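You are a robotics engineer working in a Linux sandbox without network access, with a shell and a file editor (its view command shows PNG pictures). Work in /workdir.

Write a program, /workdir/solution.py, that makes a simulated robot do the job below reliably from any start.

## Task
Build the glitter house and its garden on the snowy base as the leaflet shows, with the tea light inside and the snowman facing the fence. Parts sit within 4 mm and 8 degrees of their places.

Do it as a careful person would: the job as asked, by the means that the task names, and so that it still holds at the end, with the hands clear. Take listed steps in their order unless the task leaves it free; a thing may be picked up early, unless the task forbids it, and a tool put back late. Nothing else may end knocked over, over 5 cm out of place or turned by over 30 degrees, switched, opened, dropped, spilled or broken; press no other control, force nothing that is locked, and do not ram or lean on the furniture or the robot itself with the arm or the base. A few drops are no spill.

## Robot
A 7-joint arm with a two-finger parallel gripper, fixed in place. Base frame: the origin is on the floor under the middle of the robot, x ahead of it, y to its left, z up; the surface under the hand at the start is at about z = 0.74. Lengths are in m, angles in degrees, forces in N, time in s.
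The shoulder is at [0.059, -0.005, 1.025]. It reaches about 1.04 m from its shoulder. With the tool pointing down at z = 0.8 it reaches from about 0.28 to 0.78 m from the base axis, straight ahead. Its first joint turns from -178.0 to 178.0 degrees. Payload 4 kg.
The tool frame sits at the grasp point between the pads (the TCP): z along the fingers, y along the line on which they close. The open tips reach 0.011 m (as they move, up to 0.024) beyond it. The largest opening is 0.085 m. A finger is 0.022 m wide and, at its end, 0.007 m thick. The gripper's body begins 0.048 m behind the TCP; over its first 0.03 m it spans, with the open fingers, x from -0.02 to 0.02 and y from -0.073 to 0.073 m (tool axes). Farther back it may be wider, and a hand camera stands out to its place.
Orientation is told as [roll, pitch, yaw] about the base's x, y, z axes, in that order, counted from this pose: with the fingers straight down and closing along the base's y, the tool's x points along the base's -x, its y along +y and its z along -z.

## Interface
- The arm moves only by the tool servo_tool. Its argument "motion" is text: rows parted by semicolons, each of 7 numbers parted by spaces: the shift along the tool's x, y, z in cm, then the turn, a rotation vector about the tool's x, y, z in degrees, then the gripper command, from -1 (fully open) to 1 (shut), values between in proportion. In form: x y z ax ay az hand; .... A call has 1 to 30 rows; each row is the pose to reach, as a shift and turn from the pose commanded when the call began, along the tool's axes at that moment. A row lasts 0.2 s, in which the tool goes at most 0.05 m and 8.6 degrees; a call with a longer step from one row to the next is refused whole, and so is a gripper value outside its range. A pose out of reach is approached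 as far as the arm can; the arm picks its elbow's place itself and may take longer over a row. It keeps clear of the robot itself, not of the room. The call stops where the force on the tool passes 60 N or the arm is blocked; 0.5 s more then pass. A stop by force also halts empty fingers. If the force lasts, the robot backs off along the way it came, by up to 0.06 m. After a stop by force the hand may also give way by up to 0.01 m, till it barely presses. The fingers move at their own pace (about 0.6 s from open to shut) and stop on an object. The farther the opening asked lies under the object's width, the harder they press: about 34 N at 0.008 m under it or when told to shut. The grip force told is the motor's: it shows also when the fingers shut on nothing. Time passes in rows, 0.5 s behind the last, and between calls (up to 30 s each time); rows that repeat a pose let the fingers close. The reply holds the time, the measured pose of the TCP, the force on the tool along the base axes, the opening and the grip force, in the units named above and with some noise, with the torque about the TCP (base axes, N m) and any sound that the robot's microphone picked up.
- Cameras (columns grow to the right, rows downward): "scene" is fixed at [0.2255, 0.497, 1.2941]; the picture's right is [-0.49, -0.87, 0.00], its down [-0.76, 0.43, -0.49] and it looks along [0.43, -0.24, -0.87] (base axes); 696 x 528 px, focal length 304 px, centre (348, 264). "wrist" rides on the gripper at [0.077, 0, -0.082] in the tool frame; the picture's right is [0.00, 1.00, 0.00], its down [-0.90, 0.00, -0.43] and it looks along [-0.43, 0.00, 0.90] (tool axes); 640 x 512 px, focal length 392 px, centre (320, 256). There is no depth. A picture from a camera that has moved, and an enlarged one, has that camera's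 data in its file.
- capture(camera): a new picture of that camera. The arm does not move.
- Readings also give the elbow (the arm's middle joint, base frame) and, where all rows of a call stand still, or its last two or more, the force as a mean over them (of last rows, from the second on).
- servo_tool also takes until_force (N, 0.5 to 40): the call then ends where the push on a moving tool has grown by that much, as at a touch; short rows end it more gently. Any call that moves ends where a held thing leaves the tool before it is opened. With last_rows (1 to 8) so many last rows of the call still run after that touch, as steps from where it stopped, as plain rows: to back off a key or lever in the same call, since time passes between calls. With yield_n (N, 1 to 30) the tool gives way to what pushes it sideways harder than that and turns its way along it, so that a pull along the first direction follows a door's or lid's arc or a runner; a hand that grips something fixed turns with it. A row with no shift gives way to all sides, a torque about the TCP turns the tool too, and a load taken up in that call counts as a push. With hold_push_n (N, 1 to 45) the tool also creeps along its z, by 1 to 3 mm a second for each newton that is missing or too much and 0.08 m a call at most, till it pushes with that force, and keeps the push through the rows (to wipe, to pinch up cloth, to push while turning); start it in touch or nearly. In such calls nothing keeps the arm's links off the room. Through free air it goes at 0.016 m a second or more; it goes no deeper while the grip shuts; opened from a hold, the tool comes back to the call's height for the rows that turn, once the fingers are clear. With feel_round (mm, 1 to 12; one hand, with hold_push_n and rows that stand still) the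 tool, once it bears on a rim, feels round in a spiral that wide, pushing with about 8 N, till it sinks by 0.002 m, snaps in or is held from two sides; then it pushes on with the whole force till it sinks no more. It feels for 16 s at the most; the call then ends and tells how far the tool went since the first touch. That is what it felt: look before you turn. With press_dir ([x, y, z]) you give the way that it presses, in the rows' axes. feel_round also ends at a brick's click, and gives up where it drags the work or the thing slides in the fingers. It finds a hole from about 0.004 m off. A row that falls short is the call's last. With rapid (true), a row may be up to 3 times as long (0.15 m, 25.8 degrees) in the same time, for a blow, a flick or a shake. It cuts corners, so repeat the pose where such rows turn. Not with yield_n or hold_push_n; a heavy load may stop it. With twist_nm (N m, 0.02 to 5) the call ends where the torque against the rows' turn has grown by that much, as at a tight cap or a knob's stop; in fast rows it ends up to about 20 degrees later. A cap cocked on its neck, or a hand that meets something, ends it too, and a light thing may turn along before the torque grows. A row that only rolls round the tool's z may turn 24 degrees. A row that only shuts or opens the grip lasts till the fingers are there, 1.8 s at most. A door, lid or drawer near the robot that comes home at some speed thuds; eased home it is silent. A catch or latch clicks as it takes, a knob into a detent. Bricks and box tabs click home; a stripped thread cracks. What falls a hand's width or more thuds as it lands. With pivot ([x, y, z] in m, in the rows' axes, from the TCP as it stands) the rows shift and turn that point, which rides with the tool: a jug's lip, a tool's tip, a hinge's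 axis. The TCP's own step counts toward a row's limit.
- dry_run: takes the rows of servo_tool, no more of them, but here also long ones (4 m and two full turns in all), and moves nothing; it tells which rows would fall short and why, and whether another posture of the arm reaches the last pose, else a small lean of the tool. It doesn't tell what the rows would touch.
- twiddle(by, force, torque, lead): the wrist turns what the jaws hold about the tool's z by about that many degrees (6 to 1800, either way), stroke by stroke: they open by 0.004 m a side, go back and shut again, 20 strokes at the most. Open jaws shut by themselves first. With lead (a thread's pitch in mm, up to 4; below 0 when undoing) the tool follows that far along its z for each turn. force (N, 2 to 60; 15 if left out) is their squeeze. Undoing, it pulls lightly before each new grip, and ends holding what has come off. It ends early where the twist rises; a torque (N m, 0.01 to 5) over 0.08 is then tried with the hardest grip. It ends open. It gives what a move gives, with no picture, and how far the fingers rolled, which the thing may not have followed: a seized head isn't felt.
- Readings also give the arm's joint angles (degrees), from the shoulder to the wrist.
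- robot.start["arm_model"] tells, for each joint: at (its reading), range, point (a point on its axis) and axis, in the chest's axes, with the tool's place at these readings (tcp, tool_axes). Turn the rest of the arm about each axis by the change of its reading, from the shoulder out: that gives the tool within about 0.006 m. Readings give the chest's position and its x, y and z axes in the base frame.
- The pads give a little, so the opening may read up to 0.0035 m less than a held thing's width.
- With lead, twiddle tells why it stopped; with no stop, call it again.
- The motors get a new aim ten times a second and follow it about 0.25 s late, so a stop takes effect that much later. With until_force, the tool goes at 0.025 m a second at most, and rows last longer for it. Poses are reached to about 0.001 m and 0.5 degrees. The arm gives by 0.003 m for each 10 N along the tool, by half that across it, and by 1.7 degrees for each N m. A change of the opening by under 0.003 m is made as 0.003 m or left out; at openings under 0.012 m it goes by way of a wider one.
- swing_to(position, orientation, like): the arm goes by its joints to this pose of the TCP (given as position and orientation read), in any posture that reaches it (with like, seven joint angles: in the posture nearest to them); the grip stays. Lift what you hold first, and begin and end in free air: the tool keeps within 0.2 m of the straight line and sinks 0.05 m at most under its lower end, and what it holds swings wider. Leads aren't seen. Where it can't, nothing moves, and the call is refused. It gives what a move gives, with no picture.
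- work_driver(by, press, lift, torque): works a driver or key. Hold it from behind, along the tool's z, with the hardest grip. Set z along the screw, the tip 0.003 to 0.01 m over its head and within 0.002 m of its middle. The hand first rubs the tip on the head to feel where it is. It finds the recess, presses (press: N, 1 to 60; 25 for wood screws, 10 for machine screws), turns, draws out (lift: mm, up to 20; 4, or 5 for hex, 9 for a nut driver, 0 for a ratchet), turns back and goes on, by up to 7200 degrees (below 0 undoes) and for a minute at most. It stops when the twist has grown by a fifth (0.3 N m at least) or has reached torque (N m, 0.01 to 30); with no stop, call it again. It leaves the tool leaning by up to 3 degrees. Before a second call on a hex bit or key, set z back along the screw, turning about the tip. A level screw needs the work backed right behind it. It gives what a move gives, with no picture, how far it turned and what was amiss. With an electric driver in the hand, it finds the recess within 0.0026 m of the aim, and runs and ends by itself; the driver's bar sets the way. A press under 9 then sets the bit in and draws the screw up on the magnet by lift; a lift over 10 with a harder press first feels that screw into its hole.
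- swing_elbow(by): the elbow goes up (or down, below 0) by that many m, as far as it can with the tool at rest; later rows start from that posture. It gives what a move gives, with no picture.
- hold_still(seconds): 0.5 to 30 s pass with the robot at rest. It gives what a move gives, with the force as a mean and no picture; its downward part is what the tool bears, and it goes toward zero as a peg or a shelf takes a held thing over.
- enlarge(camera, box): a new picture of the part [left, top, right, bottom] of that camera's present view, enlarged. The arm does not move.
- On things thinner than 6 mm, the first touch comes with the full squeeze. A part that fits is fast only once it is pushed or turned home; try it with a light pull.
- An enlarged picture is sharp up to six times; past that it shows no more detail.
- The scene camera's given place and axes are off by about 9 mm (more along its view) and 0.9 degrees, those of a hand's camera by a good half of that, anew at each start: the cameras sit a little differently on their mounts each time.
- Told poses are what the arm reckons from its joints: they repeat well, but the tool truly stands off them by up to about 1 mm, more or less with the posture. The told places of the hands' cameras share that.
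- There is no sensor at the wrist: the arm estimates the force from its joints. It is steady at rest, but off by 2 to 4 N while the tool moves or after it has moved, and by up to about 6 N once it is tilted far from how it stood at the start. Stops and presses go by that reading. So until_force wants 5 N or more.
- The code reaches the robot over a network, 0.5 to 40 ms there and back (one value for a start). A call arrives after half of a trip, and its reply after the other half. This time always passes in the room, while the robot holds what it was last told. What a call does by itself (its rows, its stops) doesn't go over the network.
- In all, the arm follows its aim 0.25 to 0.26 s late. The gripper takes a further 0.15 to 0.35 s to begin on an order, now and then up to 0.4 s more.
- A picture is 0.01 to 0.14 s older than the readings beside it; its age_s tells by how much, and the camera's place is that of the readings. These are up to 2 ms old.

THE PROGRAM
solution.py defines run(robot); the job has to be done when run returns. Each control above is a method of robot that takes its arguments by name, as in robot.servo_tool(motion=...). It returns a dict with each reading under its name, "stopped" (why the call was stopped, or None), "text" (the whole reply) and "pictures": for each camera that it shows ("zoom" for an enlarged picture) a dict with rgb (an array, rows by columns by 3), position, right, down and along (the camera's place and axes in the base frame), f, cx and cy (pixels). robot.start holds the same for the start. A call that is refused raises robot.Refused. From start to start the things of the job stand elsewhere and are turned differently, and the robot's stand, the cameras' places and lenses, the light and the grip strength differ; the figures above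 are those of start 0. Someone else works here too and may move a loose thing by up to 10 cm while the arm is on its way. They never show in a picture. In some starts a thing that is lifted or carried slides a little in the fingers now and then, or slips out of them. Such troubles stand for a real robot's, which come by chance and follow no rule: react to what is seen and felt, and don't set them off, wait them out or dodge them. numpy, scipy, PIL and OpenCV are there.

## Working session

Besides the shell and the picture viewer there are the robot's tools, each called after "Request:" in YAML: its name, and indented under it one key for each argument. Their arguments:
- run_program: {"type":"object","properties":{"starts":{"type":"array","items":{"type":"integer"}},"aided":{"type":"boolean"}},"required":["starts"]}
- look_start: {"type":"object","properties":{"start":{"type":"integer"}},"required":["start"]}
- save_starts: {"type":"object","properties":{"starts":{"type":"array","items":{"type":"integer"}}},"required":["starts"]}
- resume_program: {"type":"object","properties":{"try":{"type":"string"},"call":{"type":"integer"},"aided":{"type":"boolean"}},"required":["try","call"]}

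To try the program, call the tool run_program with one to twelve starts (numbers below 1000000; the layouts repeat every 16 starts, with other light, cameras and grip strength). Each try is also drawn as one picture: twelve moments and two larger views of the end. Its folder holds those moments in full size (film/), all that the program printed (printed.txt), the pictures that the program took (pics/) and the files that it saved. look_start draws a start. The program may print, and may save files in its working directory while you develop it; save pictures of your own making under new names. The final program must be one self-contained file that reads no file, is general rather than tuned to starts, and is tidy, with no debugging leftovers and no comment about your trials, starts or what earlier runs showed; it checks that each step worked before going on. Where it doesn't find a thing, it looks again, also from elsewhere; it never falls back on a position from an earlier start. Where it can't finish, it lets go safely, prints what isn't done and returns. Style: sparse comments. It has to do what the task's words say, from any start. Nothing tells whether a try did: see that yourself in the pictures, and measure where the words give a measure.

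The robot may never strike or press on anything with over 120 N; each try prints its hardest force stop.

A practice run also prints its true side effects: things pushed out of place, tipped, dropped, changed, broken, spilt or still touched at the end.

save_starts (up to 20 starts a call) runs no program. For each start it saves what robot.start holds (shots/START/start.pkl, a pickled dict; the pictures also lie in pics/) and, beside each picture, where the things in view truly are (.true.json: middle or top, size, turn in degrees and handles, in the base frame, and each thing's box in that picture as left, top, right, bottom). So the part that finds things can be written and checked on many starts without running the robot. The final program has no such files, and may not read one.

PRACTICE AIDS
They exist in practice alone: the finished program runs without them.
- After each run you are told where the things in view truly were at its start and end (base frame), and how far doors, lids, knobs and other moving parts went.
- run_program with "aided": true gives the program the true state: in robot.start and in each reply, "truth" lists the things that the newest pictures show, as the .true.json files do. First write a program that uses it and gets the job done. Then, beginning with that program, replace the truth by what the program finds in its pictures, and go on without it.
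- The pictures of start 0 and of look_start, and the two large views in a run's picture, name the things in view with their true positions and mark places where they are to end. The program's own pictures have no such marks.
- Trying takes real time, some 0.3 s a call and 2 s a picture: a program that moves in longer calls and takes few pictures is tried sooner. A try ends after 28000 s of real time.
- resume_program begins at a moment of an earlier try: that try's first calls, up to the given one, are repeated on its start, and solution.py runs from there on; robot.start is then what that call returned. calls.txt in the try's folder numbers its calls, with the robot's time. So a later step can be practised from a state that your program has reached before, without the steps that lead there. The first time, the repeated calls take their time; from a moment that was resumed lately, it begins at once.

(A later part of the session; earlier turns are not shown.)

View /workdir/pics/s333_a.png

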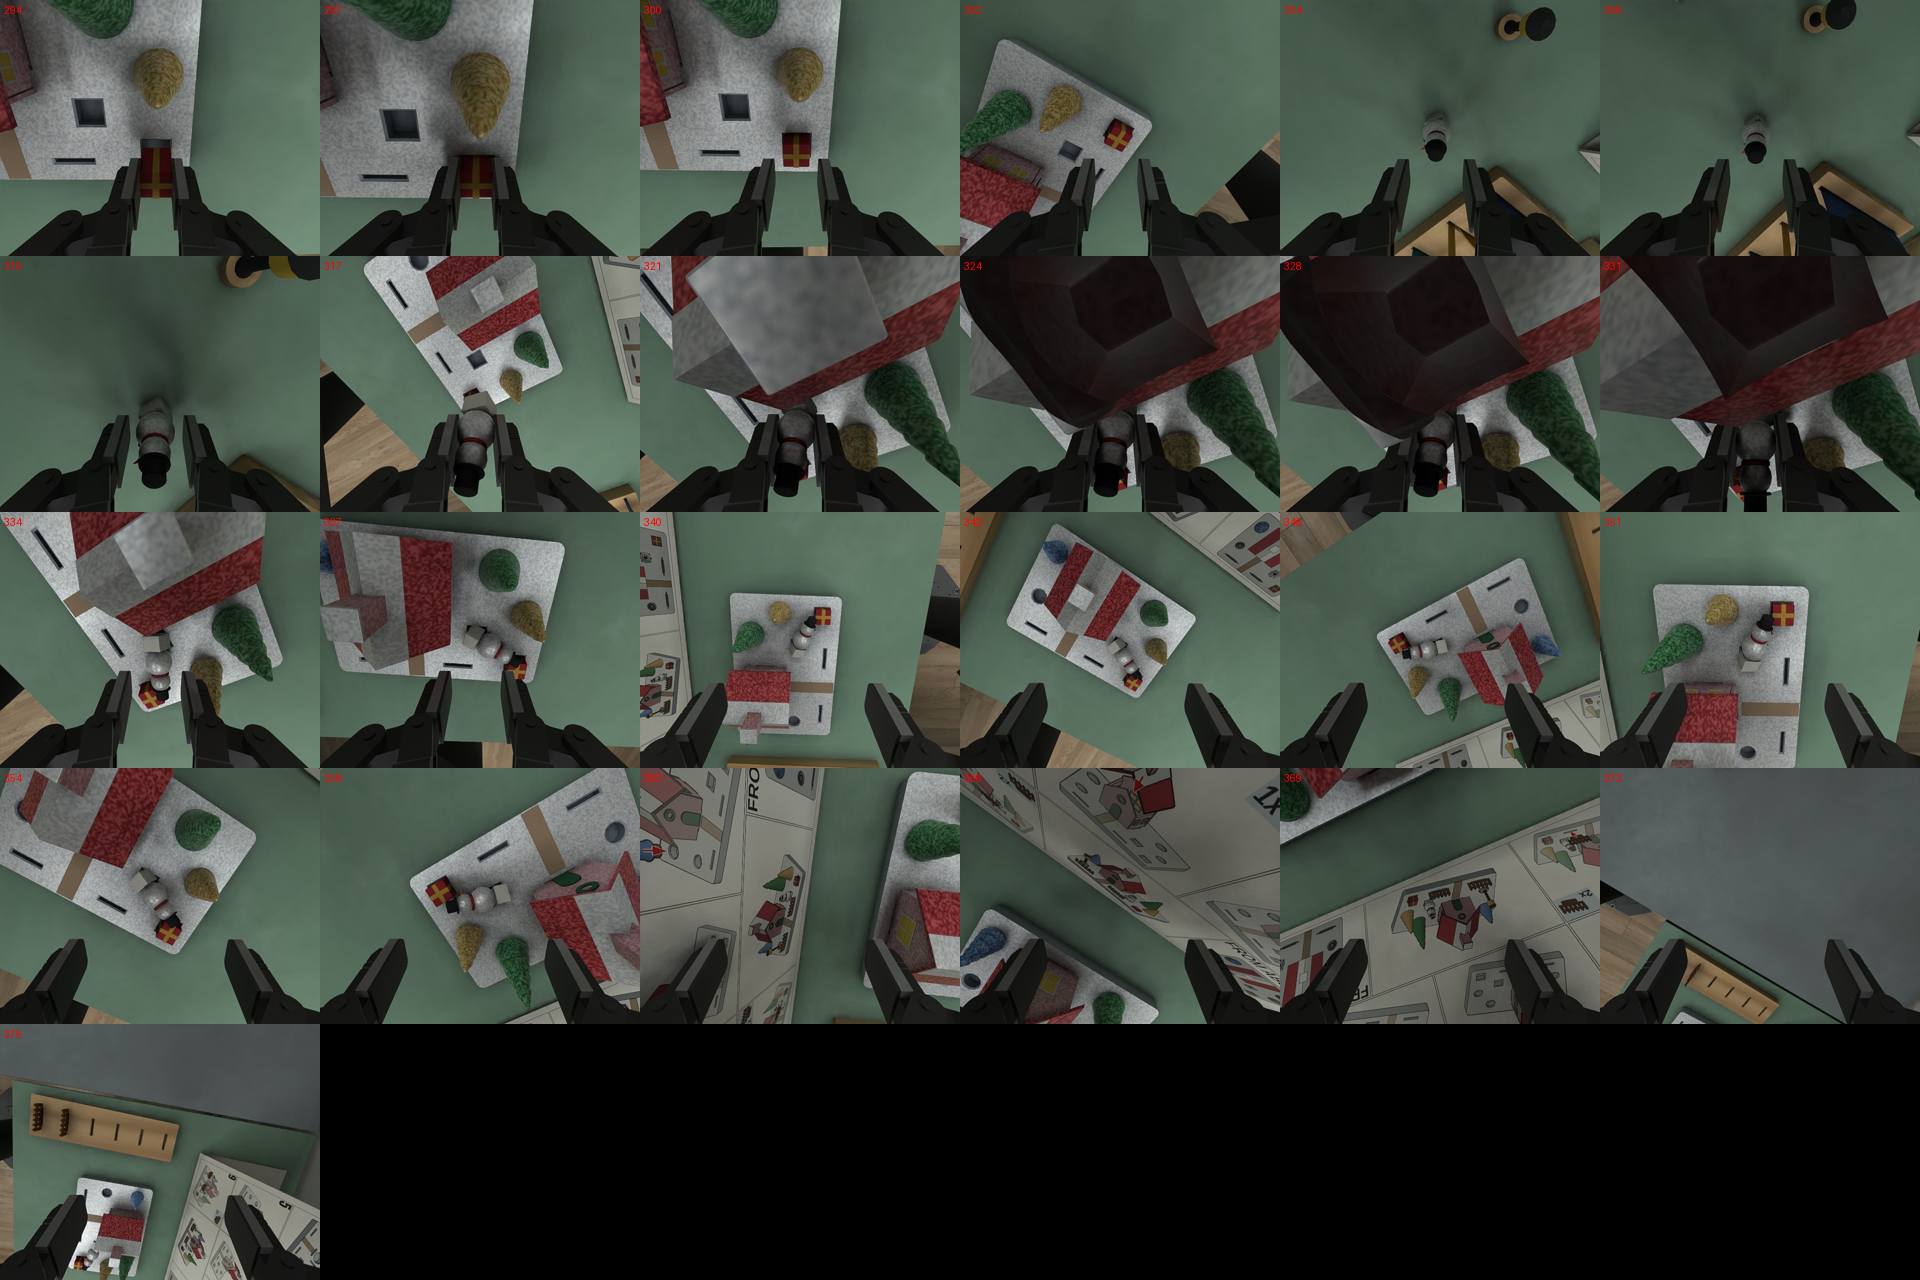

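View /workdir/pics/s333_b.png

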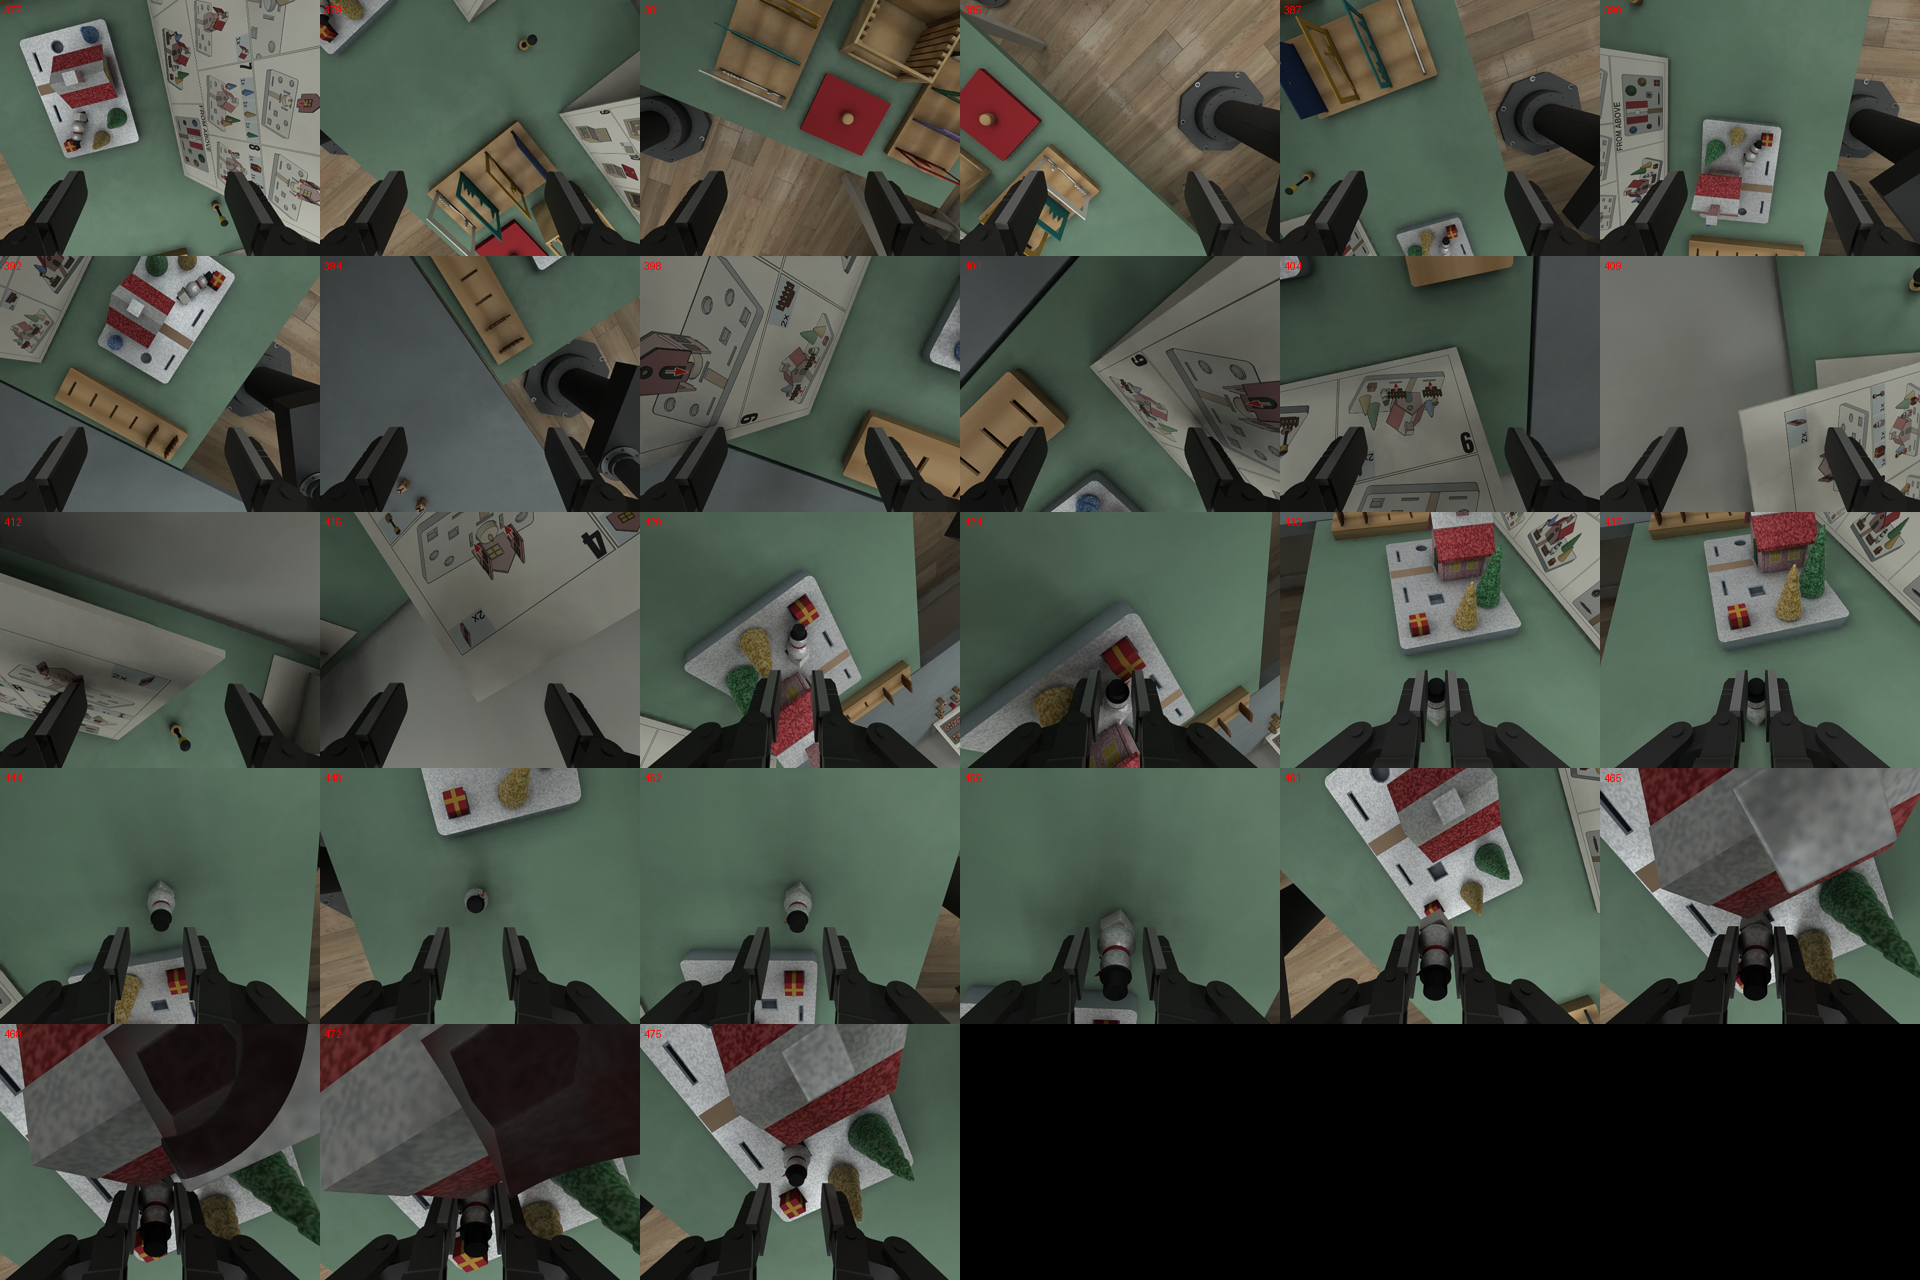

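```bash
cd /workdir && cat src/e_bench.py src/f_plan.py
```

```text
# ---------------------------------------------------------------- what stands where

class Relief:
    """The heights over the table in 1 mm cells, widened by each of several margins."""
    MARGINS = (1.5, 4, 8, 14)
    SIZE = 1300

    def __init__(self, bench, things, floor):
        self.corner = bench.corner
        boards, others = np.zeros((self.SIZE,) * 2, np.float32), np.maximum(bench.clutter, np.float32(floor))
        for thing in things:
            flat = thing.name in ('base', 'rack')
            for piece in thing.shape.pieces[:1] if flat else thing.shape.pieces:
                self.draw(boards if flat else others, piece, thing.pose)
        self.maps, done = [], 0
        for margin in self.MARGINS:
            for k in range(done, int(margin)):
                kernel = cv2.getStructuringElement(cv2.MORPH_CROSS if k % 2 else cv2.MORPH_RECT, (3, 3))
                boards, others = cv2.dilate(boards, kernel), cv2.dilate(others, kernel)
            done = int(margin)
            self.maps.append(np.maximum(np.maximum(boards, 0) + 0.4 * MM, (others + margin * MM) * (others > 0)))

    def cells(self, points):
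        return np.clip(((points[:, :2] - self.corner[:2]) / MM).astype(int), 0, self.SIZE - 1)

    def draw(self, heights, piece, frame):
        cells = self.cells(apply(frame, piece.corners))
        patch = tuple(slice(a, b + 1) for a, b in zip(cells.min(0), cells.max(0)))
        normals = piece.planes[:, :3] @ frame[:3, :3].T + 1e-9 * Z
        offsets = piece.planes[:, 3] + normals @ (self.corner - frame[:3, 3])
        z = -((np.mgrid[patch].transpose(1, 2, 0) + 0.5) * MM @ normals[:, :2].T + offsets) / normals[:, 2]
        top, bottom = z[..., normals[:, 2] > 0].min(2), z[..., normals[:, 2] < 0].max(2)
        heights[patch] = np.maximum(heights[patch], np.where(top > bottom, top, 0))

    def rises(self, points):
        """How far the points must go up to be clear by each of the margins, the widest first."""
        cells = self.cells(points) @ (self.SIZE, 1)
        return ((heights.take(cells) - points[:, 2]).max() + self.corner[2] for heights in self.maps[::-1])

    def rise(self, points):
        return next(self.rises(points))

    def crowding(self, points):
        """A cost that grows as the points come nearer to things."""
        return next((cost for cost, rise in zip((0, 0.4, 1.5, 5), self.rises(points)) if rise <= 0), np.inf)


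class Bench:
    """The table and all that is known to stand on it."""
    GOOD = 0.42  # least product of fitting borders and fitting colours

    def __init__(self, base):
        self.base, self.rack, self.leaflet = Thing('base', BASE, base), None, None
        self.parts = [Thing(name, SHAPES[name], None) for name, _, _ in STEPS]
        self.lost = set(self.parts)
        self.seats = {part: [Spot(twin, self.base, side=side) for twin in part.shape.twins(seat_of(name, socket))]
                      for part, (name, socket, side) in zip(self.parts, STEPS)}
        self.corner = base[:3, 3] - Relief.SIZE * MM / 2 * (X + Y)
        self.clutter = np.zeros((Relief.SIZE,) * 2, np.float32)
        self.top = None

    @property
    def level(self):
        return self.base.pose[2, 3]

    def things(self, but=()):
        known = [self.base, self.rack, self.leaflet] + [part for part in self.parts if part not in self.lost]
        return [thing for thing in known if thing is not None and thing not in but]

    def relief(self, but=(), over=None):
        """With `over`, all is taken to be as high as what stands on that thing, for it may have been moved."""
        self.corner[2] = self.level
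        tops = [thing.cloud[:, 2].max() for thing in self.things(but) if thing.holder is over is not None]
        return Relief(self, self.things(but), max(tops, default=self.level) - self.level)

    def buried(self, thing):
        """Whether a thing would reach into the table, or into a board beside its sockets."""
        points = apply(inverse(self.base.pose), thing.cloud)
        top = [piece.contains(np.c_[points[:, :2], np.full(len(points), BOARD - MM / 2)]) for piece in BASE.pieces]
        floor = top[0] * (BOARD - DEPTH * np.any(top[2:], axis=0))
        if self.rack is not None and thing.name != 'rack':
            in_rack = RACK.pieces[0].contains(apply(inverse(self.rack.pose), thing.cloud))
            floor += in_rack * (BOARD - DEPTH * thing.shape.panel)
        return np.mean(points[:, 2] < floor - 4 * MM) > 0.04

    def places(self, around=None, half=0.65, step=4 * MM, beyond=0.0):
        """Points on the table top, or on the base or rack where these cover it."""
        points = grid(self.base.pose[:2, 3] if around is None else around, half, step)
        points = points[(points @ self.top[:, :2].T + self.top[:, 2]).max(1) < beyond]
        points = np.c_[points, np.full(len(points), self.level)]
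        for thing in filter(None, (self.base, self.rack)):
            over = abs(apply(inverse(thing.pose), points))[:, :2] < thing.shape.corners.max(0)[:2]
            points[over.all(1), 2] = self.level + BOARD
        return points

    def map_top(self, views):
        """Outlines the table by its green."""
        points = grid(self.base.pose[:2, 3], 0.65, 5 * MM)
        points, side = np.c_[points, np.full(len(points), self.level)], round(len(points) ** 0.5)
        green = np.max([colour_at(view, 'table', view.project(points)) for view in views], axis=0)
        green = ndimage.binary_opening(green.reshape(side, side) > 0.6, iterations=3).ravel()
        self.top = ConvexHull(np.vstack([points[green], self.base.cloud])[:, :2]).equations

    def map_clutter(self, views):
        """Marks the room that no picture shows to be free, where unknown things stand."""
        masks = []
        for view in views:
            strange = (likeness(view.tints, 'table') < 0.1) * view.without(self.things(), 4)
            strange = cv2.morphologyEx(strange.astype(np.float32), cv2.MORPH_OPEN, np.ones((3, 3)))
            masks.append(np.dstack([strange, (1 - strange) * view.without([], 6)]))
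        places = self.places(step=3 * MM, beyond=-8 * MM)
        cells = np.clip(((places - self.corner)[:, :2] / MM).astype(int), 0, Relief.SIZE - 1)
        self.clutter[:] = 0
        for height in np.arange(5, 120, 10) * MM:
            strange, free = sum(sample(mask, view.project(places + height * Z)) for view, mask in zip(views, masks)).T
            filled = (strange > 0.9) & (free < 0.1)
            places, cells = places[filled], cells[filled]
            self.clutter[tuple(cells.T)] = height + 5 * MM
        self.clutter = cv2.erode(cv2.dilate(self.clutter, np.ones((15, 15))), np.ones((13, 13)))

    def match(self, thing, views, play, reaches=(5, 3, 2, 1.5), but=()):
        others = self.things(but)
        play = np.multiply(play, (1, 1, 1, 1, 1, thing.shape.folds < 24 or thing.tilt > 20))
        return fit(thing, views, others, play, reaches) * agreement(thing, views, others)

    def confirm(self, thing, views, play, least=GOOD):
        """Corrects a thing's pose if it is seen about where it was."""
        before = thing.local
        seen = self.match(thing, views, play) >= least
        if not seen:
            thing.local = before
        return seen

    def best(self, thing, views, guesses, play, reaches, but=()):
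        """The best match that comes of any guess, and its pose."""
        best, frame = 0, None
        for guess in guesses:
            trial = Thing(thing.name, thing.shape, guess)
            likely = self.match(trial, views, play, reaches, but=[thing, *but])
            if likely > best and not self.buried(trial):
                best, frame = likely, trial.pose
            if best > 0.75:
                break
        return best, frame

    def masks(self, views, but, boards=()):
        """For each view: what is not covered by known things, and where the colours of these boards show."""
        return [(view.without(self.things([*but, *boards]), 1),
                 {colour: 1 - view.without([board], 2) for board in filter(None, boards)
                  for colour in (PALE if board is self.base else ['wood'])}) for view in views]

    def find_leaflet(self, views):
        """Finds the leaflet that leans back behind the base; without it, it counts as clutter."""
        page = LEAFLET.skin[LEAFLET.normals[:, 2] > 0.5][::12]
        maps = [cv2.blur((likeness(view.tints, 'paper') - likeness(view.tints, 'table') - 0.15) * view.free, (9, 9))
                for view in views]

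        def cover(rot, places):
            points = places[:, None] + page @ rot.T
            return sum(sample(image, view.project(points)).sum(1) for view, image in zip(views, maps))

        middle = self.base.pose[:3, 3]
        places, guesses = np.insert(grid(middle, 0.36, 0.018), 2, self.level, axis=1), []
        for yaw in np.degrees(np.arctan2(-middle[0], middle[1])) + np.arange(-60, 61, 4):
            scores = cover(turn(Z, yaw), places)
            guesses.append((scores.max(), spin(yaw, places[scores.argmax()])))
        trials = [Thing('leaflet', LEAFLET, guess) for _, guess in sorted(guesses, key=lambda pair: -pair[0])[:3]]
        trials = [trial for trial in trials if fit(trial, views, [], (30, 30, 0, 0, 0, 5), (30, 14, 8, 5, 3)) > 0.3]
        self.leaflet = max(trials, key=lambda trial: cover(trial.pose[:3, :3], trial.pose[None, :3, 3]), default=None)

    def racked(self):
        return [part for part in self.parts if part.holder is self.rack is not None and part not in self.lost]

    def find_rack(self, views, places=None):
        """Finds the rack together with its panels: among `places`, or else where it was."""
        if self.rack is None:
            load = list(zip(RACKED, RACK_SLOTS))
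        else:
            load = [(part.name, part.local) for part in self.racked()]
        shape = Shape(RACK.pieces + [Piece(piece.colour, apply(slot, piece.corners) / MM)
                                     for name, slot in load for piece in SHAPES[name].pieces], spacing=5)
        but = [self.rack] + self.racked()
        if places is None:
            guesses, reaches = [self.rack.pose], (5, 3, 2)
        else:
            masks = self.masks(views, but)
            places = np.c_[places[:, :2], np.full(len(places), self.level)]
            guesses, reaches = hunt(shape, views, masks, places, resting(shape, UPRIGHT), 4, 2), (10, 6, 4, 3)
        likely, frame = self.best(Thing('rack', shape, None), views, guesses, (8, 8, 0, 0, 0, 4), reaches, but)
        if likely < self.GOOD:
            return False
        if self.rack is None:
            self.rack = Thing('rack', RACK, frame)
            for name, slot in load[::-1]:
                for part in [part for part in self.parts if part.name == name and part in self.lost][:1]:
                    part.put(frame @ slot, self.rack)
                    self.lost.remove(part)
        self.rack.put(frame)
        return True

    def track_rack(self, views):
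        if self.rack is None:
            return self.find_rack(views, self.places(step=0.01))
        return self.find_rack(views) or self.find_rack(views, self.places(self.rack.middle, 0.15, 0.01))

    def sockets(self, part):
        """A part's seats and, for a panel, the other empty slots of the rack and the base."""
        slots = []
        if part.shape.panel:
            slots = [(slot, self.rack, 2) for slot in RACK_SLOTS if self.rack]
            slots += [(self.seats[other][0].local, self.base, 3) for other in self.parts if other.shape.panel]
        spots = [Spot(slot @ spin(yaw), holder, cost) for slot, holder, cost in slots for yaw in (0, 180)]
        taken = [other.pose[:3, 3] for other in self.things([part, self.base, self.rack])]
        return self.seats[part] + [spot for spot in spots if all(norm(spot.pose[:3, 3] - at) > 0.015 for at in taken)]

    def lodge(self, part):
        """Ties a part to the socket in which it stands, if any."""
        part.put(part.pose)
        for spot in self.sockets(part):
            if part.at(spot.pose):
                part.put(min(part.shape.twins(spot.pose), key=lambda twin: gap(twin, part.pose)[1]), spot.holder)
                break

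    def enter(self, part, frame):
        part.put(frame)
        self.lost.discard(part)
        self.lodge(part)

    def seated(self, part):
        distance, degrees = part.off(self.seats[part][0].pose) if part not in self.lost else (np.inf, np.inf)
        return part.holder is self.base and distance < MM and degrees < 1

    def guesses(self, part, views, places):
        """Poses to try, with the play of their fit: in a socket, standing, lying, and leaning on something."""
        shape, others = part.shape, self.things([part])
        sockets = [spot.pose for spot in self.sockets(part)[::shape.folds if shape.folds == 24 else 1]]
        yield ([frame for frame in sockets if agreement(Thing('', shape, frame), views, others) > 0.4],
               (1, 1, 0.5, 1, 1, 1.5))
        masks = self.masks(views, [part], [self.base, self.rack])
        standing = [] if shape.panel else hunt(shape, views, masks, places, resting(shape, UPRIGHT), 14, 1)
        yield standing, (5, 5, 0, 0, 0, 10)
        yield hunt(shape, views, masks, places, resting(shape, shape.rests()), 5, 4), (5, 5, 0.2, 0.7, 0.7, 10)
        leaning = sorted(cocked(sockets[0]), key=lambda frame: -agreement(Thing('', shape, frame), views, others))[:2]
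        leaning += [] if part in self.lost else [part.pose]
        levels = np.arange(-6 * MM, shape.radius + 0.03, 6 * MM)
        places = (places[::2] + levels[:, None, None] * Z).reshape(-1, 3)
        yield leaning + hunt(shape, views, masks, places, tumbled(shape), 2, 10), (5, 5, 5, 12, 12, 12)

    def find(self, part, views, places, least, kinds=4):
        """Looks for a part among `places`, by so many kinds of guesses; returns how well it matches, or 0."""
        best, choice = 0, None
        for toll, (guesses, play) in zip((0, 0.02, 0.04, 0.1)[:kinds], self.guesses(part, views, places)):
            likely, frame = self.best(part, views, guesses, play, (8, 6, 4, 3, 2, 2))
            if likely * (1 - toll) > best:
                best, choice = likely * (1 - toll), frame
            if best > 0.75:
                break
        if best < least:
            return 0
        part.put(choice)
        if part.name == 'snowman':
            turn_to_nose(part, views)
        self.enter(part, part.pose)
        return best

    def moved(self, part, views):
        if showing(part, views, self.things())[1] < 100:
            return False
        trial = Thing(part.name, part.shape, part.pose)
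        return self.match(trial, views, (1.5, 1.5, 3, 3, 3, 3), but=[part]) < 0.18 or not trial.at(part.pose)

    def lean(self, panel, views):
        """By how many degrees a panel is seen to lean in its slot."""
        trial = Thing(panel.name, panel.shape, panel.pose)
        likely = self.match(trial, views, (2, 2, 0.5, 3, 3, 0.7), (8, 6, 4, 3, 2, 2), but=[panel])
        return trial.tilt if likely > 0.3 else 0

    def amiss(self, views):
        """The parts that the pictures show not to be where they were; those under the roof are left alone."""
        roof = [part.name for part in self.parts].index('roof')
        parts = self.parts[roof if self.seated(self.parts[roof]) else 0:]
        return [part for part in parts if part not in self.lost and self.moved(part, views)]

    def track_parts(self, views):
        for part in self.amiss(views):
            self.find(part, views, self.places(part.middle, 0.12), self.GOOD, kinds=3)


def turn_to_nose(snowman, views):
    """Turns the snowman's model so that its nose lies on orange; says whether the nose was seen."""
    nose = snowman.shape.pieces[-1].skin(0.7 * MM)[0]
    frames = [snowman.pose @ spin(yaw) for yaw in range(0, 360, 6)]
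    scores = np.zeros(len(frames))
    for view in views:
        for k, frame in enumerate(frames):
            places = apply(frame, nose)
            seen = cast(view.eye, unit(places - view.eye), [Thing('', snowman.shape, frame)] + view.hand)[2] == 'carrot'
            red, green, blue = (sample(view.rgb, view.project(places[seen])) * view.camera.gain * (1.12, 1, 1.1)).T
            scores[k] += np.clip(np.minimum((red - green) / 15, (green - blue) / 20), 0, 1).sum() / len(nose)
    if scores.max() > 0.15:
        snowman.put(frames[scores.argmax()], snowman.holder)
    return scores.max() > 0.15


# ---------------------------------------------------------------- choosing grips and ways

def lean_cost(tools):
    lean = np.degrees(np.arccos(np.clip(-tools[..., 2, 2], -1, 1)))
    return np.where(lean < 73, (lean / 25) ** 1.5, np.inf)


class Planner:
    def __init__(self, arm, bench):
        self.arm, self.bench = arm, bench

    def strain(self, tool, hold, relief):
        """The cost of having the hand at a pose: for its lean, reach, last joint and room."""
        arm = self.arm
        slack, inner = arm.slack(shifted(tool, 0.09 * Z)), norm((arm.wrist(tool) - arm.shoulder)[:2])
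        roll, bend, winding = arm.posture(tool)
        if slack < 0.01 or inner < 0.22 or roll > 80 or not 18 < abs(bend) < 107:
            return np.inf
        cost = lean_cost(tool) + max(0.03 - slack, 0) * 40 + max(0.3 - inner, 0) * 20
        cost += max(abs(winding + 180) - 155, 0) / 40 + max(roll - 60, 0) / 30 + max(35 - bend, bend - 100, 0) / 20
        return cost + relief.crowding(hold.room(tool))

    def best_spot(self, tool, hold, spots, relief):
        """The cost of the best spot for a part that has the tool at this pose in its frame, and that spot."""
        tools, best = np.array([spot.pose for spot in spots]).reshape(-1, 4, 4) @ tool, (np.inf, None)
        least = lean_cost(tools) + [spot.cost for spot in spots]
        for k in np.argsort(least):
            if least[k] >= best[0]:
                break
            cost = self.strain(tools[k], hold, relief) + spots[k].cost
            if cost < best[0]:
                best = (cost, spots[k])
        return best

    def grasp(self, shape, frame, spots, relief, shunned=(), placing=None):
        """The best way to take a shape from a pose to one of the spots: cost, hold, and the pose's twin for it."""
        starts, placing = [frame], {} if placing is None else placing
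        if shape.folds == 24 and frame[2, 2] < 0.97:
            level = unit(np.cross(Z, frame[:3, 2]) + 1e-6 * Y)
            frame = pose(frame[:3, 3], np.c_[np.cross(level, frame[:3, 2]), level, frame[:3, 2]])
            starts = [frame @ spin(yaw) for yaw in range(-30, 31, 15)]
        elif shape.folds == 24:
            starts = shape.twins(frame)[:12]
        ways = holds(shape)
        tools = np.array(starts)[:, None] @ np.array([hold.tool for hold in ways])
        slant = abs(tools[..., 2, 1])
        costs = [hold.cost for hold in ways] + np.where(slant < 0.75, 10 * slant, np.inf)
        for other in shunned:
            costs += 2 * ((tools[..., :3, :3] * other[:3, :3]).sum((-1, -2)) > 2.95)
        ends = np.array([spot.pose for spot in spots])[:, None] @ np.array([hold.tool for hold in ways])
        least = costs + lean_cost(tools) + lean_cost(ends).min(0)
        best = (np.inf, None, None)
        for j, k in zip(*np.unravel_index(np.argsort(least, None), least.shape)):
            if least[j, k] >= best[0]:
                break
            hold, cost = ways[k], costs[j, k] + self.strain(tools[j, k], ways[k], relief)
            if cost < best[0]:
                if hold not in placing:
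                    placing[hold] = self.best_spot(hold.tool, hold, spots, relief)
                there, spot = placing[hold]
                if spot is not None:
                    winding = self.arm.winding(spot.pose @ hold.tool) - self.arm.winding(tools[j, k])
                    best = min(best, (cost + there + abs(winding) / 600, hold, starts[j]), key=lambda way: way[0])
        return best

    def clearings(self, part, relief, count):
        """Free places on the table, handy for the arm and near the part, each with a cost."""
        room = np.vstack([circle(radius, 24) for radius in np.linspace(0, part.shape.radius, 6)])
        room = np.insert(room, 2, 2 * MM, axis=1)
        places = [place for place in self.bench.places(step=0.02, beyond=-0.06) if place[2] == self.bench.level]
        costs = np.array([abs(norm((place - self.arm.shoulder)[:2]) - 0.52) * 10 + norm(place - part.middle) * 3
                          + relief.crowding(place + room) + (relief.rise(place + room * (1.4, 1.4, 1)) > 0)
                          for place in places])
        for _ in range(count):
            best = costs.argmin()
            if costs[best] < np.inf:
                yield places[best], costs[best]
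            costs[norm(places - places[best]) < 0.035] = np.inf

    def stands(self, part, relief):
        """Where a part can be stood up, to be gripped afresh."""
        if part.shape.panel:
            return [spot for spot in self.bench.sockets(part) if part.off(spot.pose)[0] > 3 * MM]
        return [Spot(spin(yaw, place), cost=cost) for place, cost in self.clearings(part, relief, 5)
                for yaw in range(0, 360, 30)]

    def beds(self, part, relief):
        """Where and how a part can be laid down so that it can be stood up from there."""
        stands, placing, beds = self.stands(part, relief), {}, []
        for place, _ in self.clearings(part, relief, 3) if stands else ():
            for attitude in resting(part.shape, part.shape.rests())[::3]:
                frame = shifted(attitude, place)
                cost = self.grasp(part.shape, frame, stands, relief, placing=placing)[0]
                if cost < np.inf:
                    beds += [Spot(twin, cost=cost) for twin in part.shape.twins(frame)]
        return beds

    def destinations(self, part, relief):
        """Lists of spots for a part, the most wanted first."""
        if part.tilt < 30:
            yield self.bench.seats[part]
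        yield self.stands(part, relief)
        if part.shape.folds > 1:
            yield self.bench.seats[part]
        yield self.beds(part, relief)
        as_it_lies = shifted(part.pose, -np.r_[part.middle[:2], part.cloud[:, 2].min()])
        yield [Spot(spin(yaw, place) @ as_it_lies, cost=cost) for place, cost in self.clearings(part, relief, 3)
               for yaw in range(0, 360, 45)]

    def plan(self, part, shunned=(), aside=False, without=None):
        """The hold for a part's next move and the spots that it may go to, the best first; or None."""
        relief = self.bench.relief([part, without])
        for spots in filter(None, [self.stands(part, relief)] if aside else self.destinations(part, relief)):
            _, hold, start = self.grasp(part.shape, part.pose, spots, relief, shunned)
            if hold is not None:
                part.put(start, part.holder)
                best = self.best_spot(hold.tool, hold, spots, relief)[1]
                return hold, sorted(spots, key=lambda spot: spot is not best)
        return None

    def straddle(self, panel):
        """The best tool pose, in a standing panel's frame, that has its top between the pads; or None."""
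        relief, best = self.bench.relief([panel]), (np.inf, None)
        for hold in holds(panel.shape):
            for lean in (0, 10, -10) if hold.grip.width < 5 * MM else ():
                tool = pose(hold.grip.centre, turn(X, lean)) @ shifted(hold.tool, -hold.grip.centre)
                cost = hold.cost + abs(lean) / 5 + self.strain(panel.pose @ tool, hold, relief)
                best = min(best, (cost, tool), key=lambda way: way[0])
        return best[1]

    def hindrance(self, part):
        """A neighbour that keeps the hand from a part and can be set aside for a while; or None."""
        distances = {other: norm(other.middle - part.middle) for other in self.bench.parts
                     if other is not part and other not in self.bench.lost}
        for other in sorted(distances, key=lambda other: (other.name == 'roof', distances[other])):
            if distances[other] < 0.11 and self.plan(other, aside=True) and self.plan(part, without=other):
                return other
        return None

    def raise_clear(self, way, points, relief):
        """The least height at which a way keeps the points clear, and the way at that height."""
        height = min(way[0][2, 3], way[-1][2, 3])
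        for _ in range(6):
            raised = [self.arm.within_reach(shifted(p, max(height - p[2, 3], 0) * Z), 0.008) for p in way]
            rises = [relief.rise(apply(p, points)) for p in raised]
            if max(rises) <= 0:
                return height, raised
            height = max(height, *(p[2, 3] + rise for p, rise in zip(raised, rises) if rise > 0)) + 3 * MM
        return np.inf, None

    def route(self, goal, points, relief):
        """Up, over and down to the goal as low as is clear, bending toward the robot if that is much lower."""
        arm = self.arm
        start, goal = arm.pose, arm.within_reach(goal, 0.008)
        straight = [start] + arm.line_to(goal, 0.02)
        inward = unit((arm.shoulder - straight[len(straight) // 2][:3, 3]) * (1, 1, 0))
        bulge, routes = np.sin(np.linspace(0, np.pi, len(straight))), []
        for bend in (0, 0.08, 0.16):
            bent = [shifted(p, inward * bend * b) for p, b in zip(straight, bulge)]
            height, way = self.raise_clear(bent, points, relief)
            routes.append((height + 0.4 * bend, way))
            if height < self.bench.level + 0.2:
                break
        way = min(routes, key=lambda route: route[0])[1]
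        if way is None:
            raise Setback('there is no clear way')
        return arm.line(start, way[0], 0.015) + way + way[-1:] + arm.line(way[-1], goal, 0.02)
```

```bash
cd /workdir && sed -n 1,330p src/g_job.py
```

```text
# ---------------------------------------------------------------- the job

# Where to try a part that does not go in: mm along the pads, and degrees about the vertical.
TRIES = [(0, 0), (0, 0), (3, 0), (-3, 0)]
SNOWMAN_TRIES = [(0, 0), (0, 5), (0, -5), (0, 10), (0, -10)]
SWEEP = (40, 15, -10, -35, -60)  # degrees round the robot, from the base
SOFT_SQUEEZE = 3.4 * MM  # how far under a tree's width the fingers close


class Builder:
    def __init__(self, robot):
        self.robot, self.arm, self.camera = robot, Arm(robot), Camera()
        self.bench = self.planner = self.load = None
        self.hold, self.tried = None, np.eye(4)
        self.failures = (Setback, robot.Refused, ValueError)

    # ---- looking

    def look(self):
        picture = self.robot.capture(camera='wrist')['pictures']['wrist']
        return View(picture, self.camera, self.arm.pose, self.arm.opening)

    def look_high(self, place):
        """A picture from high above the table, where nothing stands in the way."""
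        tool = view_pose(place, self.arm.bearing(place) - 15, 10, 0.42)
        self.arm.follow([self.arm.within_reach(p) for p in self.arm.line_to(tool, 0.04)])
        return self.look()

    def look_at(self, place, turned, distance, pitch=10):
        """A picture of a place, with the hand turned so far against the arm's plane."""
        self.travel(self.arm.within_reach(view_pose(place, self.arm.bearing(place) + turned, pitch, distance)))
        return self.look()

    def look_round(self, place, distance):
        return [self.look_at(place, turned, distance) for turned in (-270, -150, -30)]

    def arc(self, radius, turns):
        """Places on the table, so far from the robot and so many degrees round from the base."""
        centre, bearing = np.r_[self.arm.shoulder[:2], self.bench.level], self.arm.bearing(self.bench.base.middle)
        return [centre + turn(Z, bearing + by) @ X * radius for by in turns]

    def sweep(self, far):
        """Pictures along the far side of the table, or back along its near side."""
        places, turned = (self.arc(0.66, SWEEP), -100) if far else (self.arc(0.52, SWEEP[::-1]), -260)
        views = []
        for place in places:
            with suppress(Setback):
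                self.untwist()
                views.append(self.look_at(place, turned, 0.4))
        if not views:
            raise Setback('the table could not be looked over')
        return views

    def find_base(self):
        """Finds the base in the room camera's picture, or else by sweeping the hand camera round."""
        arm, level = self.arm, TABLE_GUESS
        scene = View(self.robot.start['pictures']['scene'], Camera())
        hints = [frame[:3, 3] for frame, likely in spot_base(scene, level, (0.2, 0), 0.8) if likely > 0.55]
        hints += [np.r_[arm.shoulder[:2], level] + turn(Z, by) @ X * 0.56 for by in (45, 20, -5, -30, -55, -80, 70, 95)]
        for place in hints:
            try:
                arm.swing(arm.within_reach(view_pose(place, arm.bearing(place) - 25, 12, 0.38)))
            except self.robot.Refused:
                continue
            view = self.look()
            frame, likely = spot_base(view, level, place, 0.2)[0]
            if likely > 0.45:
                frame, share = fit_base([view], frame, (9, 7, 5, 4, 3), calibrate=True)
                if share > 0.4:
                    return frame, view
        raise Setback('the base was not found')

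    def calibrate(self, views, reaches):
        self.bench.base.local, share = fit_base(views, self.bench.base.pose, reaches, calibrate=True)
        for view in views:
            view.refresh()
        return share

    def survey(self):
        frame, view = self.find_base()
        bench = self.bench = Bench(frame)
        self.planner = Planner(self.arm, bench)
        views = [view] + [self.look_high(place) for place in self.arc(0.58, (30, 10, -12, -34, -54))]
        balance(views)
        self.calibrate(views, (9, 7, 5, 4, 3, 2))
        bench.map_top(views)
        bench.find_leaflet(views)
        bench.map_clutter(views)
        middle = bench.base.pose[:3, 3] + BOARD * Z
        views += [self.look_at(middle, turned, distance, pitch)
                  for turned, distance, pitch in ((-190, 0.27, 18), (-100, 0.24, 8), (-20, 0.24, -12))]
        if self.calibrate(views, (5, 4, 3, 2, 2)) < 0.5:
            raise Setback('the hand camera could not be calibrated on the base')
        for far in (True, False, None):
            if bench.rack is None:
                bench.track_rack(views)
            places = bench.places()
            for part in sorted(bench.lost, key=lambda part: (-part.shape.radius, part.name)):
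                if not part.shape.panel:
                    bench.find(part, views, places, least=0.28, kinds=2)
            if not bench.lost or far is None:
                break
            views += self.sweep(far)
            bench.map_top(views)
        bench.map_clutter(views)

    def recheck_base(self, views, guess=None):
        """Refits the base; says whether it is about where it was, or where it is guessed to be."""
        bench, before = self.bench, self.bench.base.pose
        for reaches in ((4, 3, 2, 2), (10, 7, 5, 4, 3, 2)):
            bench.base.put(before if guess is None else guess)
            frame, share = fit_base(views, bench.base.pose, reaches, bench.things([bench.base]))
            if share > 0.45:
                bench.base.put(frame)
                return True
        bench.base.put(before)
        return False

    def refind(self, holder):
        """Finds the base or the rack after it has been moved, and what it may have shoved aside."""
        bench, views, found = self.bench, [], False
        place = holder.middle
        for turned in (-270, -150, -30):
            views.append(self.look_at(place, turned, 0.42))
            if not found and holder is bench.base:
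                guesses = spot_base(views[-1], bench.level, place, 0.25)
                found = any(self.recheck_base(views[-1:], guess) for guess, _ in guesses)
        if not (bench.track_rack(views) if holder is bench.rack else found):
            raise Setback(f'the {holder.name} was not found again')
        if norm(holder.middle - place) > 0.01:
            bench.track_rack(views)
            bench.track_parts(views)

    def sightings(self, part):
        """Looks closely at each place where a part may be: first near where it was, then all over the table."""
        bench = self.bench
        for around in [None] if part.local is None else [np.r_[part.middle[:2], bench.level], None]:
            bench.lost.add(part)
            if around is None:
                views = self.sweep(far=True) + self.sweep(far=False)
            else:
                views = self.look_round(around, 0.3)
            if part.shape.panel:
                bench.track_rack(views)
            places = bench.places(step=5 * MM) if around is None else bench.places(around, 0.16)
            for _ in range(2):
                if not (bench.find(part, views, places, 0.45, kinds=3) or bench.find(part, views, places, 0.04)):
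                    break
                place = part.middle
                close = self.look_round(place, 0.19)
                yield bench.find(part, close, bench.places(place, 0.035), least=0.25), close + views
                bench.lost.add(part)
                places = places[norm((places - place)[:, :2]) > 0.04]

    def search(self, part):
        """Finds a part that is not where it was, and any that it has knocked aside; returns how well it matches."""
        bench, best, unseen = self.bench, (0, None, None), part.local is None
        self.withdraw()
        self.arm.asked = WIDEST
        for likely, views in self.sightings(part):
            if likely > best[0]:
                best = likely, part.pose, views
            if likely > 0.52:
                break
        likely, frame, views = best
        if frame is None:
            raise Setback('it was not found')
        bench.enter(part, frame)
        bench.track_parts(views)
        if unseen:
            bench.map_clutter(views)
        return likely

    def recheck(self, thing, view, least=Bench.GOOD):
        """Refits a thing, and what holds it; says whether it is about where it was."""
        bench = self.bench
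        if thing is bench.base:
            return self.recheck_base([view])
        if thing is bench.rack:
            return bench.find_rack([view])
        if thing.holder is not None:
            self.recheck(thing.holder, view)
            return any(bench.confirm(thing, [view], play, 0.7 * least)
                       for play in ((0.7, 0.7, 0, 0, 0, 0.7), (2, 2, 0, 3, 3, 0.7)))
        return bench.confirm(thing, [view], (4, 4, 0, 0, 0, 6) if thing.tilt < 1 else (3, 3, 0, 0, 0, 4), least)

    # ---- moving

    def points(self):
        """Points on the hand, as it is and as it is asked to be, and on its load."""
        hand = np.vstack([hand_cloud(size) for size in {round(self.arm.opening / MM), round(self.arm.asked / MM)}])
        return hand if self.load is None else np.vstack([hand, apply(self.load.local, self.load.shape.cloud)])

    def clear_of(self, tool, relief, way=Z):
        """The pose moved up this way as far as needed to be well clear of everything."""
        for _ in range(3):
            tool = shifted(tool, max(relief.rise(apply(tool, self.points())) + MM, 0) * way / way[2])
        return tool

    def go(self, poses, **options):
        """Follows poses; a stop is a setback unless it was asked for, and so is losing the load."""
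        arm, part = self.arm, self.load
        stopped = arm.follow(poses, **options)
        if part is not None and ('left the tool' in (stopped or '') or not arm.holding):
            arm.fingers(max(arm.opening - SOFT_SQUEEZE, 0) if part.shape.soft else arm.asked)
            if not arm.holding:
                part.put(part.pose)
                self.bench.lost.add(part)
                self.load = None
                raise Setback('it slipped out of the fingers')
        if stopped and not options:
            raise Setback(stopped)
        return stopped

    def travel(self, goal, way=Z, over=None):
        """Goes to a pose, or to above it where it is not well clear."""
        arm, relief = self.arm, self.bench.relief([self.load], over)
        route = self.planner.route(self.clear_of(goal, relief, way), self.points(), relief)
        self.go(route)
        arm.raise_elbow()
        if gap(arm.pose, route[-1])[0] > 8 * MM or gap(arm.pose, route[-1])[1] > 8:
            raise Setback('the arm fell short of a pose')

    def feel(self, goal, step=6 * MM, force=8):
        """Moves slowly to a pose; says whether something stopped the hand short of it."""
        arm = self.arm
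        poses = [arm.within_reach(p, 0.008) for p in arm.line(arm.pose, goal, step)]
        return bool(self.go(poses, until_force=force)) and gap(arm.pose, goal)[0] > 1.5 * MM

    def lift(self, by):
        self.go(self.arm.line(self.arm.pose, shifted(self.arm.pose, by * Z), 4 * MM))

    def settle(self, goal):
        """Takes out what a longer move has left over."""
        goal = self.arm.within_reach(goal, 0.008)
        for least in (0.3, 0.7):
            distance, degrees = gap(self.arm.pose, goal)
            if distance < least * MM and degrees < least or self.feel(goal):
                break

    def withdraw(self):
        """Takes the empty hand up and out from among the things."""
        arm = self.arm
        goal = self.clear_of(arm.pose, self.bench.relief([self.load]), way_out(arm.pose))
        self.go([arm.within_reach(p, 0.008) for p in arm.line(arm.pose, goal, 0.012)])

    def untwist(self):
        """Brings the arm back to its usual posture, high over the table."""
        arm = self.arm
        if arm.twisted:
            self.withdraw()
            rise = max(self.bench.level + 0.25 - arm.pose[2, 3], 0)
            self.go([arm.within_reach(p) for p in arm.line(arm.pose, shifted(arm.pose, rise * Z), 0.02)])
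            bearing = arm.bearing(arm.pose[:3, 3])
            with suppress(self.robot.Refused):
                arm.swing(tool_pose(arm.shoulder + turn(Z, bearing) @ X * 0.42, bearing - 120))

    # ---- picking

    def approach(self, part, shunned, aside):
        """Brings the open hand over the part and makes sure of its pose.

        Returns the hold, the spots to go to, and how well the part must match between the fingers.
        """
        bench, least = self.bench, Bench.GOOD
        for _ in range(5):
            if part in bench.lost:
                least = min(least, self.search(part)) * 0.6
                if bench.seated(part):
                    return None
            plan = self.planner.plan(part, shunned, aside)
            if plan is None:
                neighbour = None if aside else self.planner.hindrance(part)
                if neighbour is None:
                    bench.lost.add(part)
                    raise Setback('the hand has no room or reach to take it')
                self.move(neighbour, aside=True)
                continue
            hold, spots = plan
            before, self.arm.asked = part.pose, hold.opening
            self.tried = before @ hold.tool
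            self.travel(self.tried, way_out(self.tried), over=part.holder)
            view = self.look()
            if not self.recheck(part, view, least):
                bench.lost.add(part)
                continue
            if part.name == 'snowman' and part.tilt < 30:
                self.find_face(part, [view])
            distance, degrees = gap(before, part.pose)
            if distance < 4 * MM and degrees < 7 and gap(self.arm.pose, view.hand[0].pose)[0] < MM:
                return hold, spots, least / 2
        raise Setback('it does not stay put')

    def find_face(self, snowman, views):
        for turned in (-90, -210, -330, None):
            before = snowman.pose
            if turn_to_nose(snowman, views):
                self.bench.confirm(snowman, views, (1, 1, 0, 0, 0, 5), 0.2)
                if gap(before, snowman.pose)[1] < 7:
                    snowman.put(before, snowman.holder)
                return
            if turned is not None:
                views.append(self.look_at(snowman.middle, turned, 0.2, 18))
        raise Setback('its nose was not seen')

    def close_on(self, part, hold):
        """Closes the fingers: hard on rigid parts, and on the soft trees just enough for a steady grip."""
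        arm, width = self.arm, hold.grip.width
        if not part.shape.soft:
            arm.fingers(max(width - 5 * MM, 0))
            return arm.holding and arm.squeeze > 3 and arm.opening < width + 2.5 * MM
        for _ in range(3):
            arm.fingers(width - SOFT_SQUEEZE)
            if arm.opening > arm.asked + 2.2 * MM:
                return True
            width = arm.opening
            arm.fingers(hold.opening)
        return False

    def reach_under(self, tool, hold):
        """Lowers the open finger tips beside a lying panel to what it lies on; returns the pose that grips it."""
        arm = self.arm
        if not self.feel(shifted(tool, -7 * MM * way_out(tool)), MM, 5):
            return tool
        growth = (tip_reach(hold.opening) - tip_reach(hold.grip.width)) * tool[2, 2]  # shut fingers are longer
        self.lift(max(growth - 0.8 * MM, 0))
        return shifted(tool, (arm.pose[2, 3] - tool[2, 3]) * Z)
```

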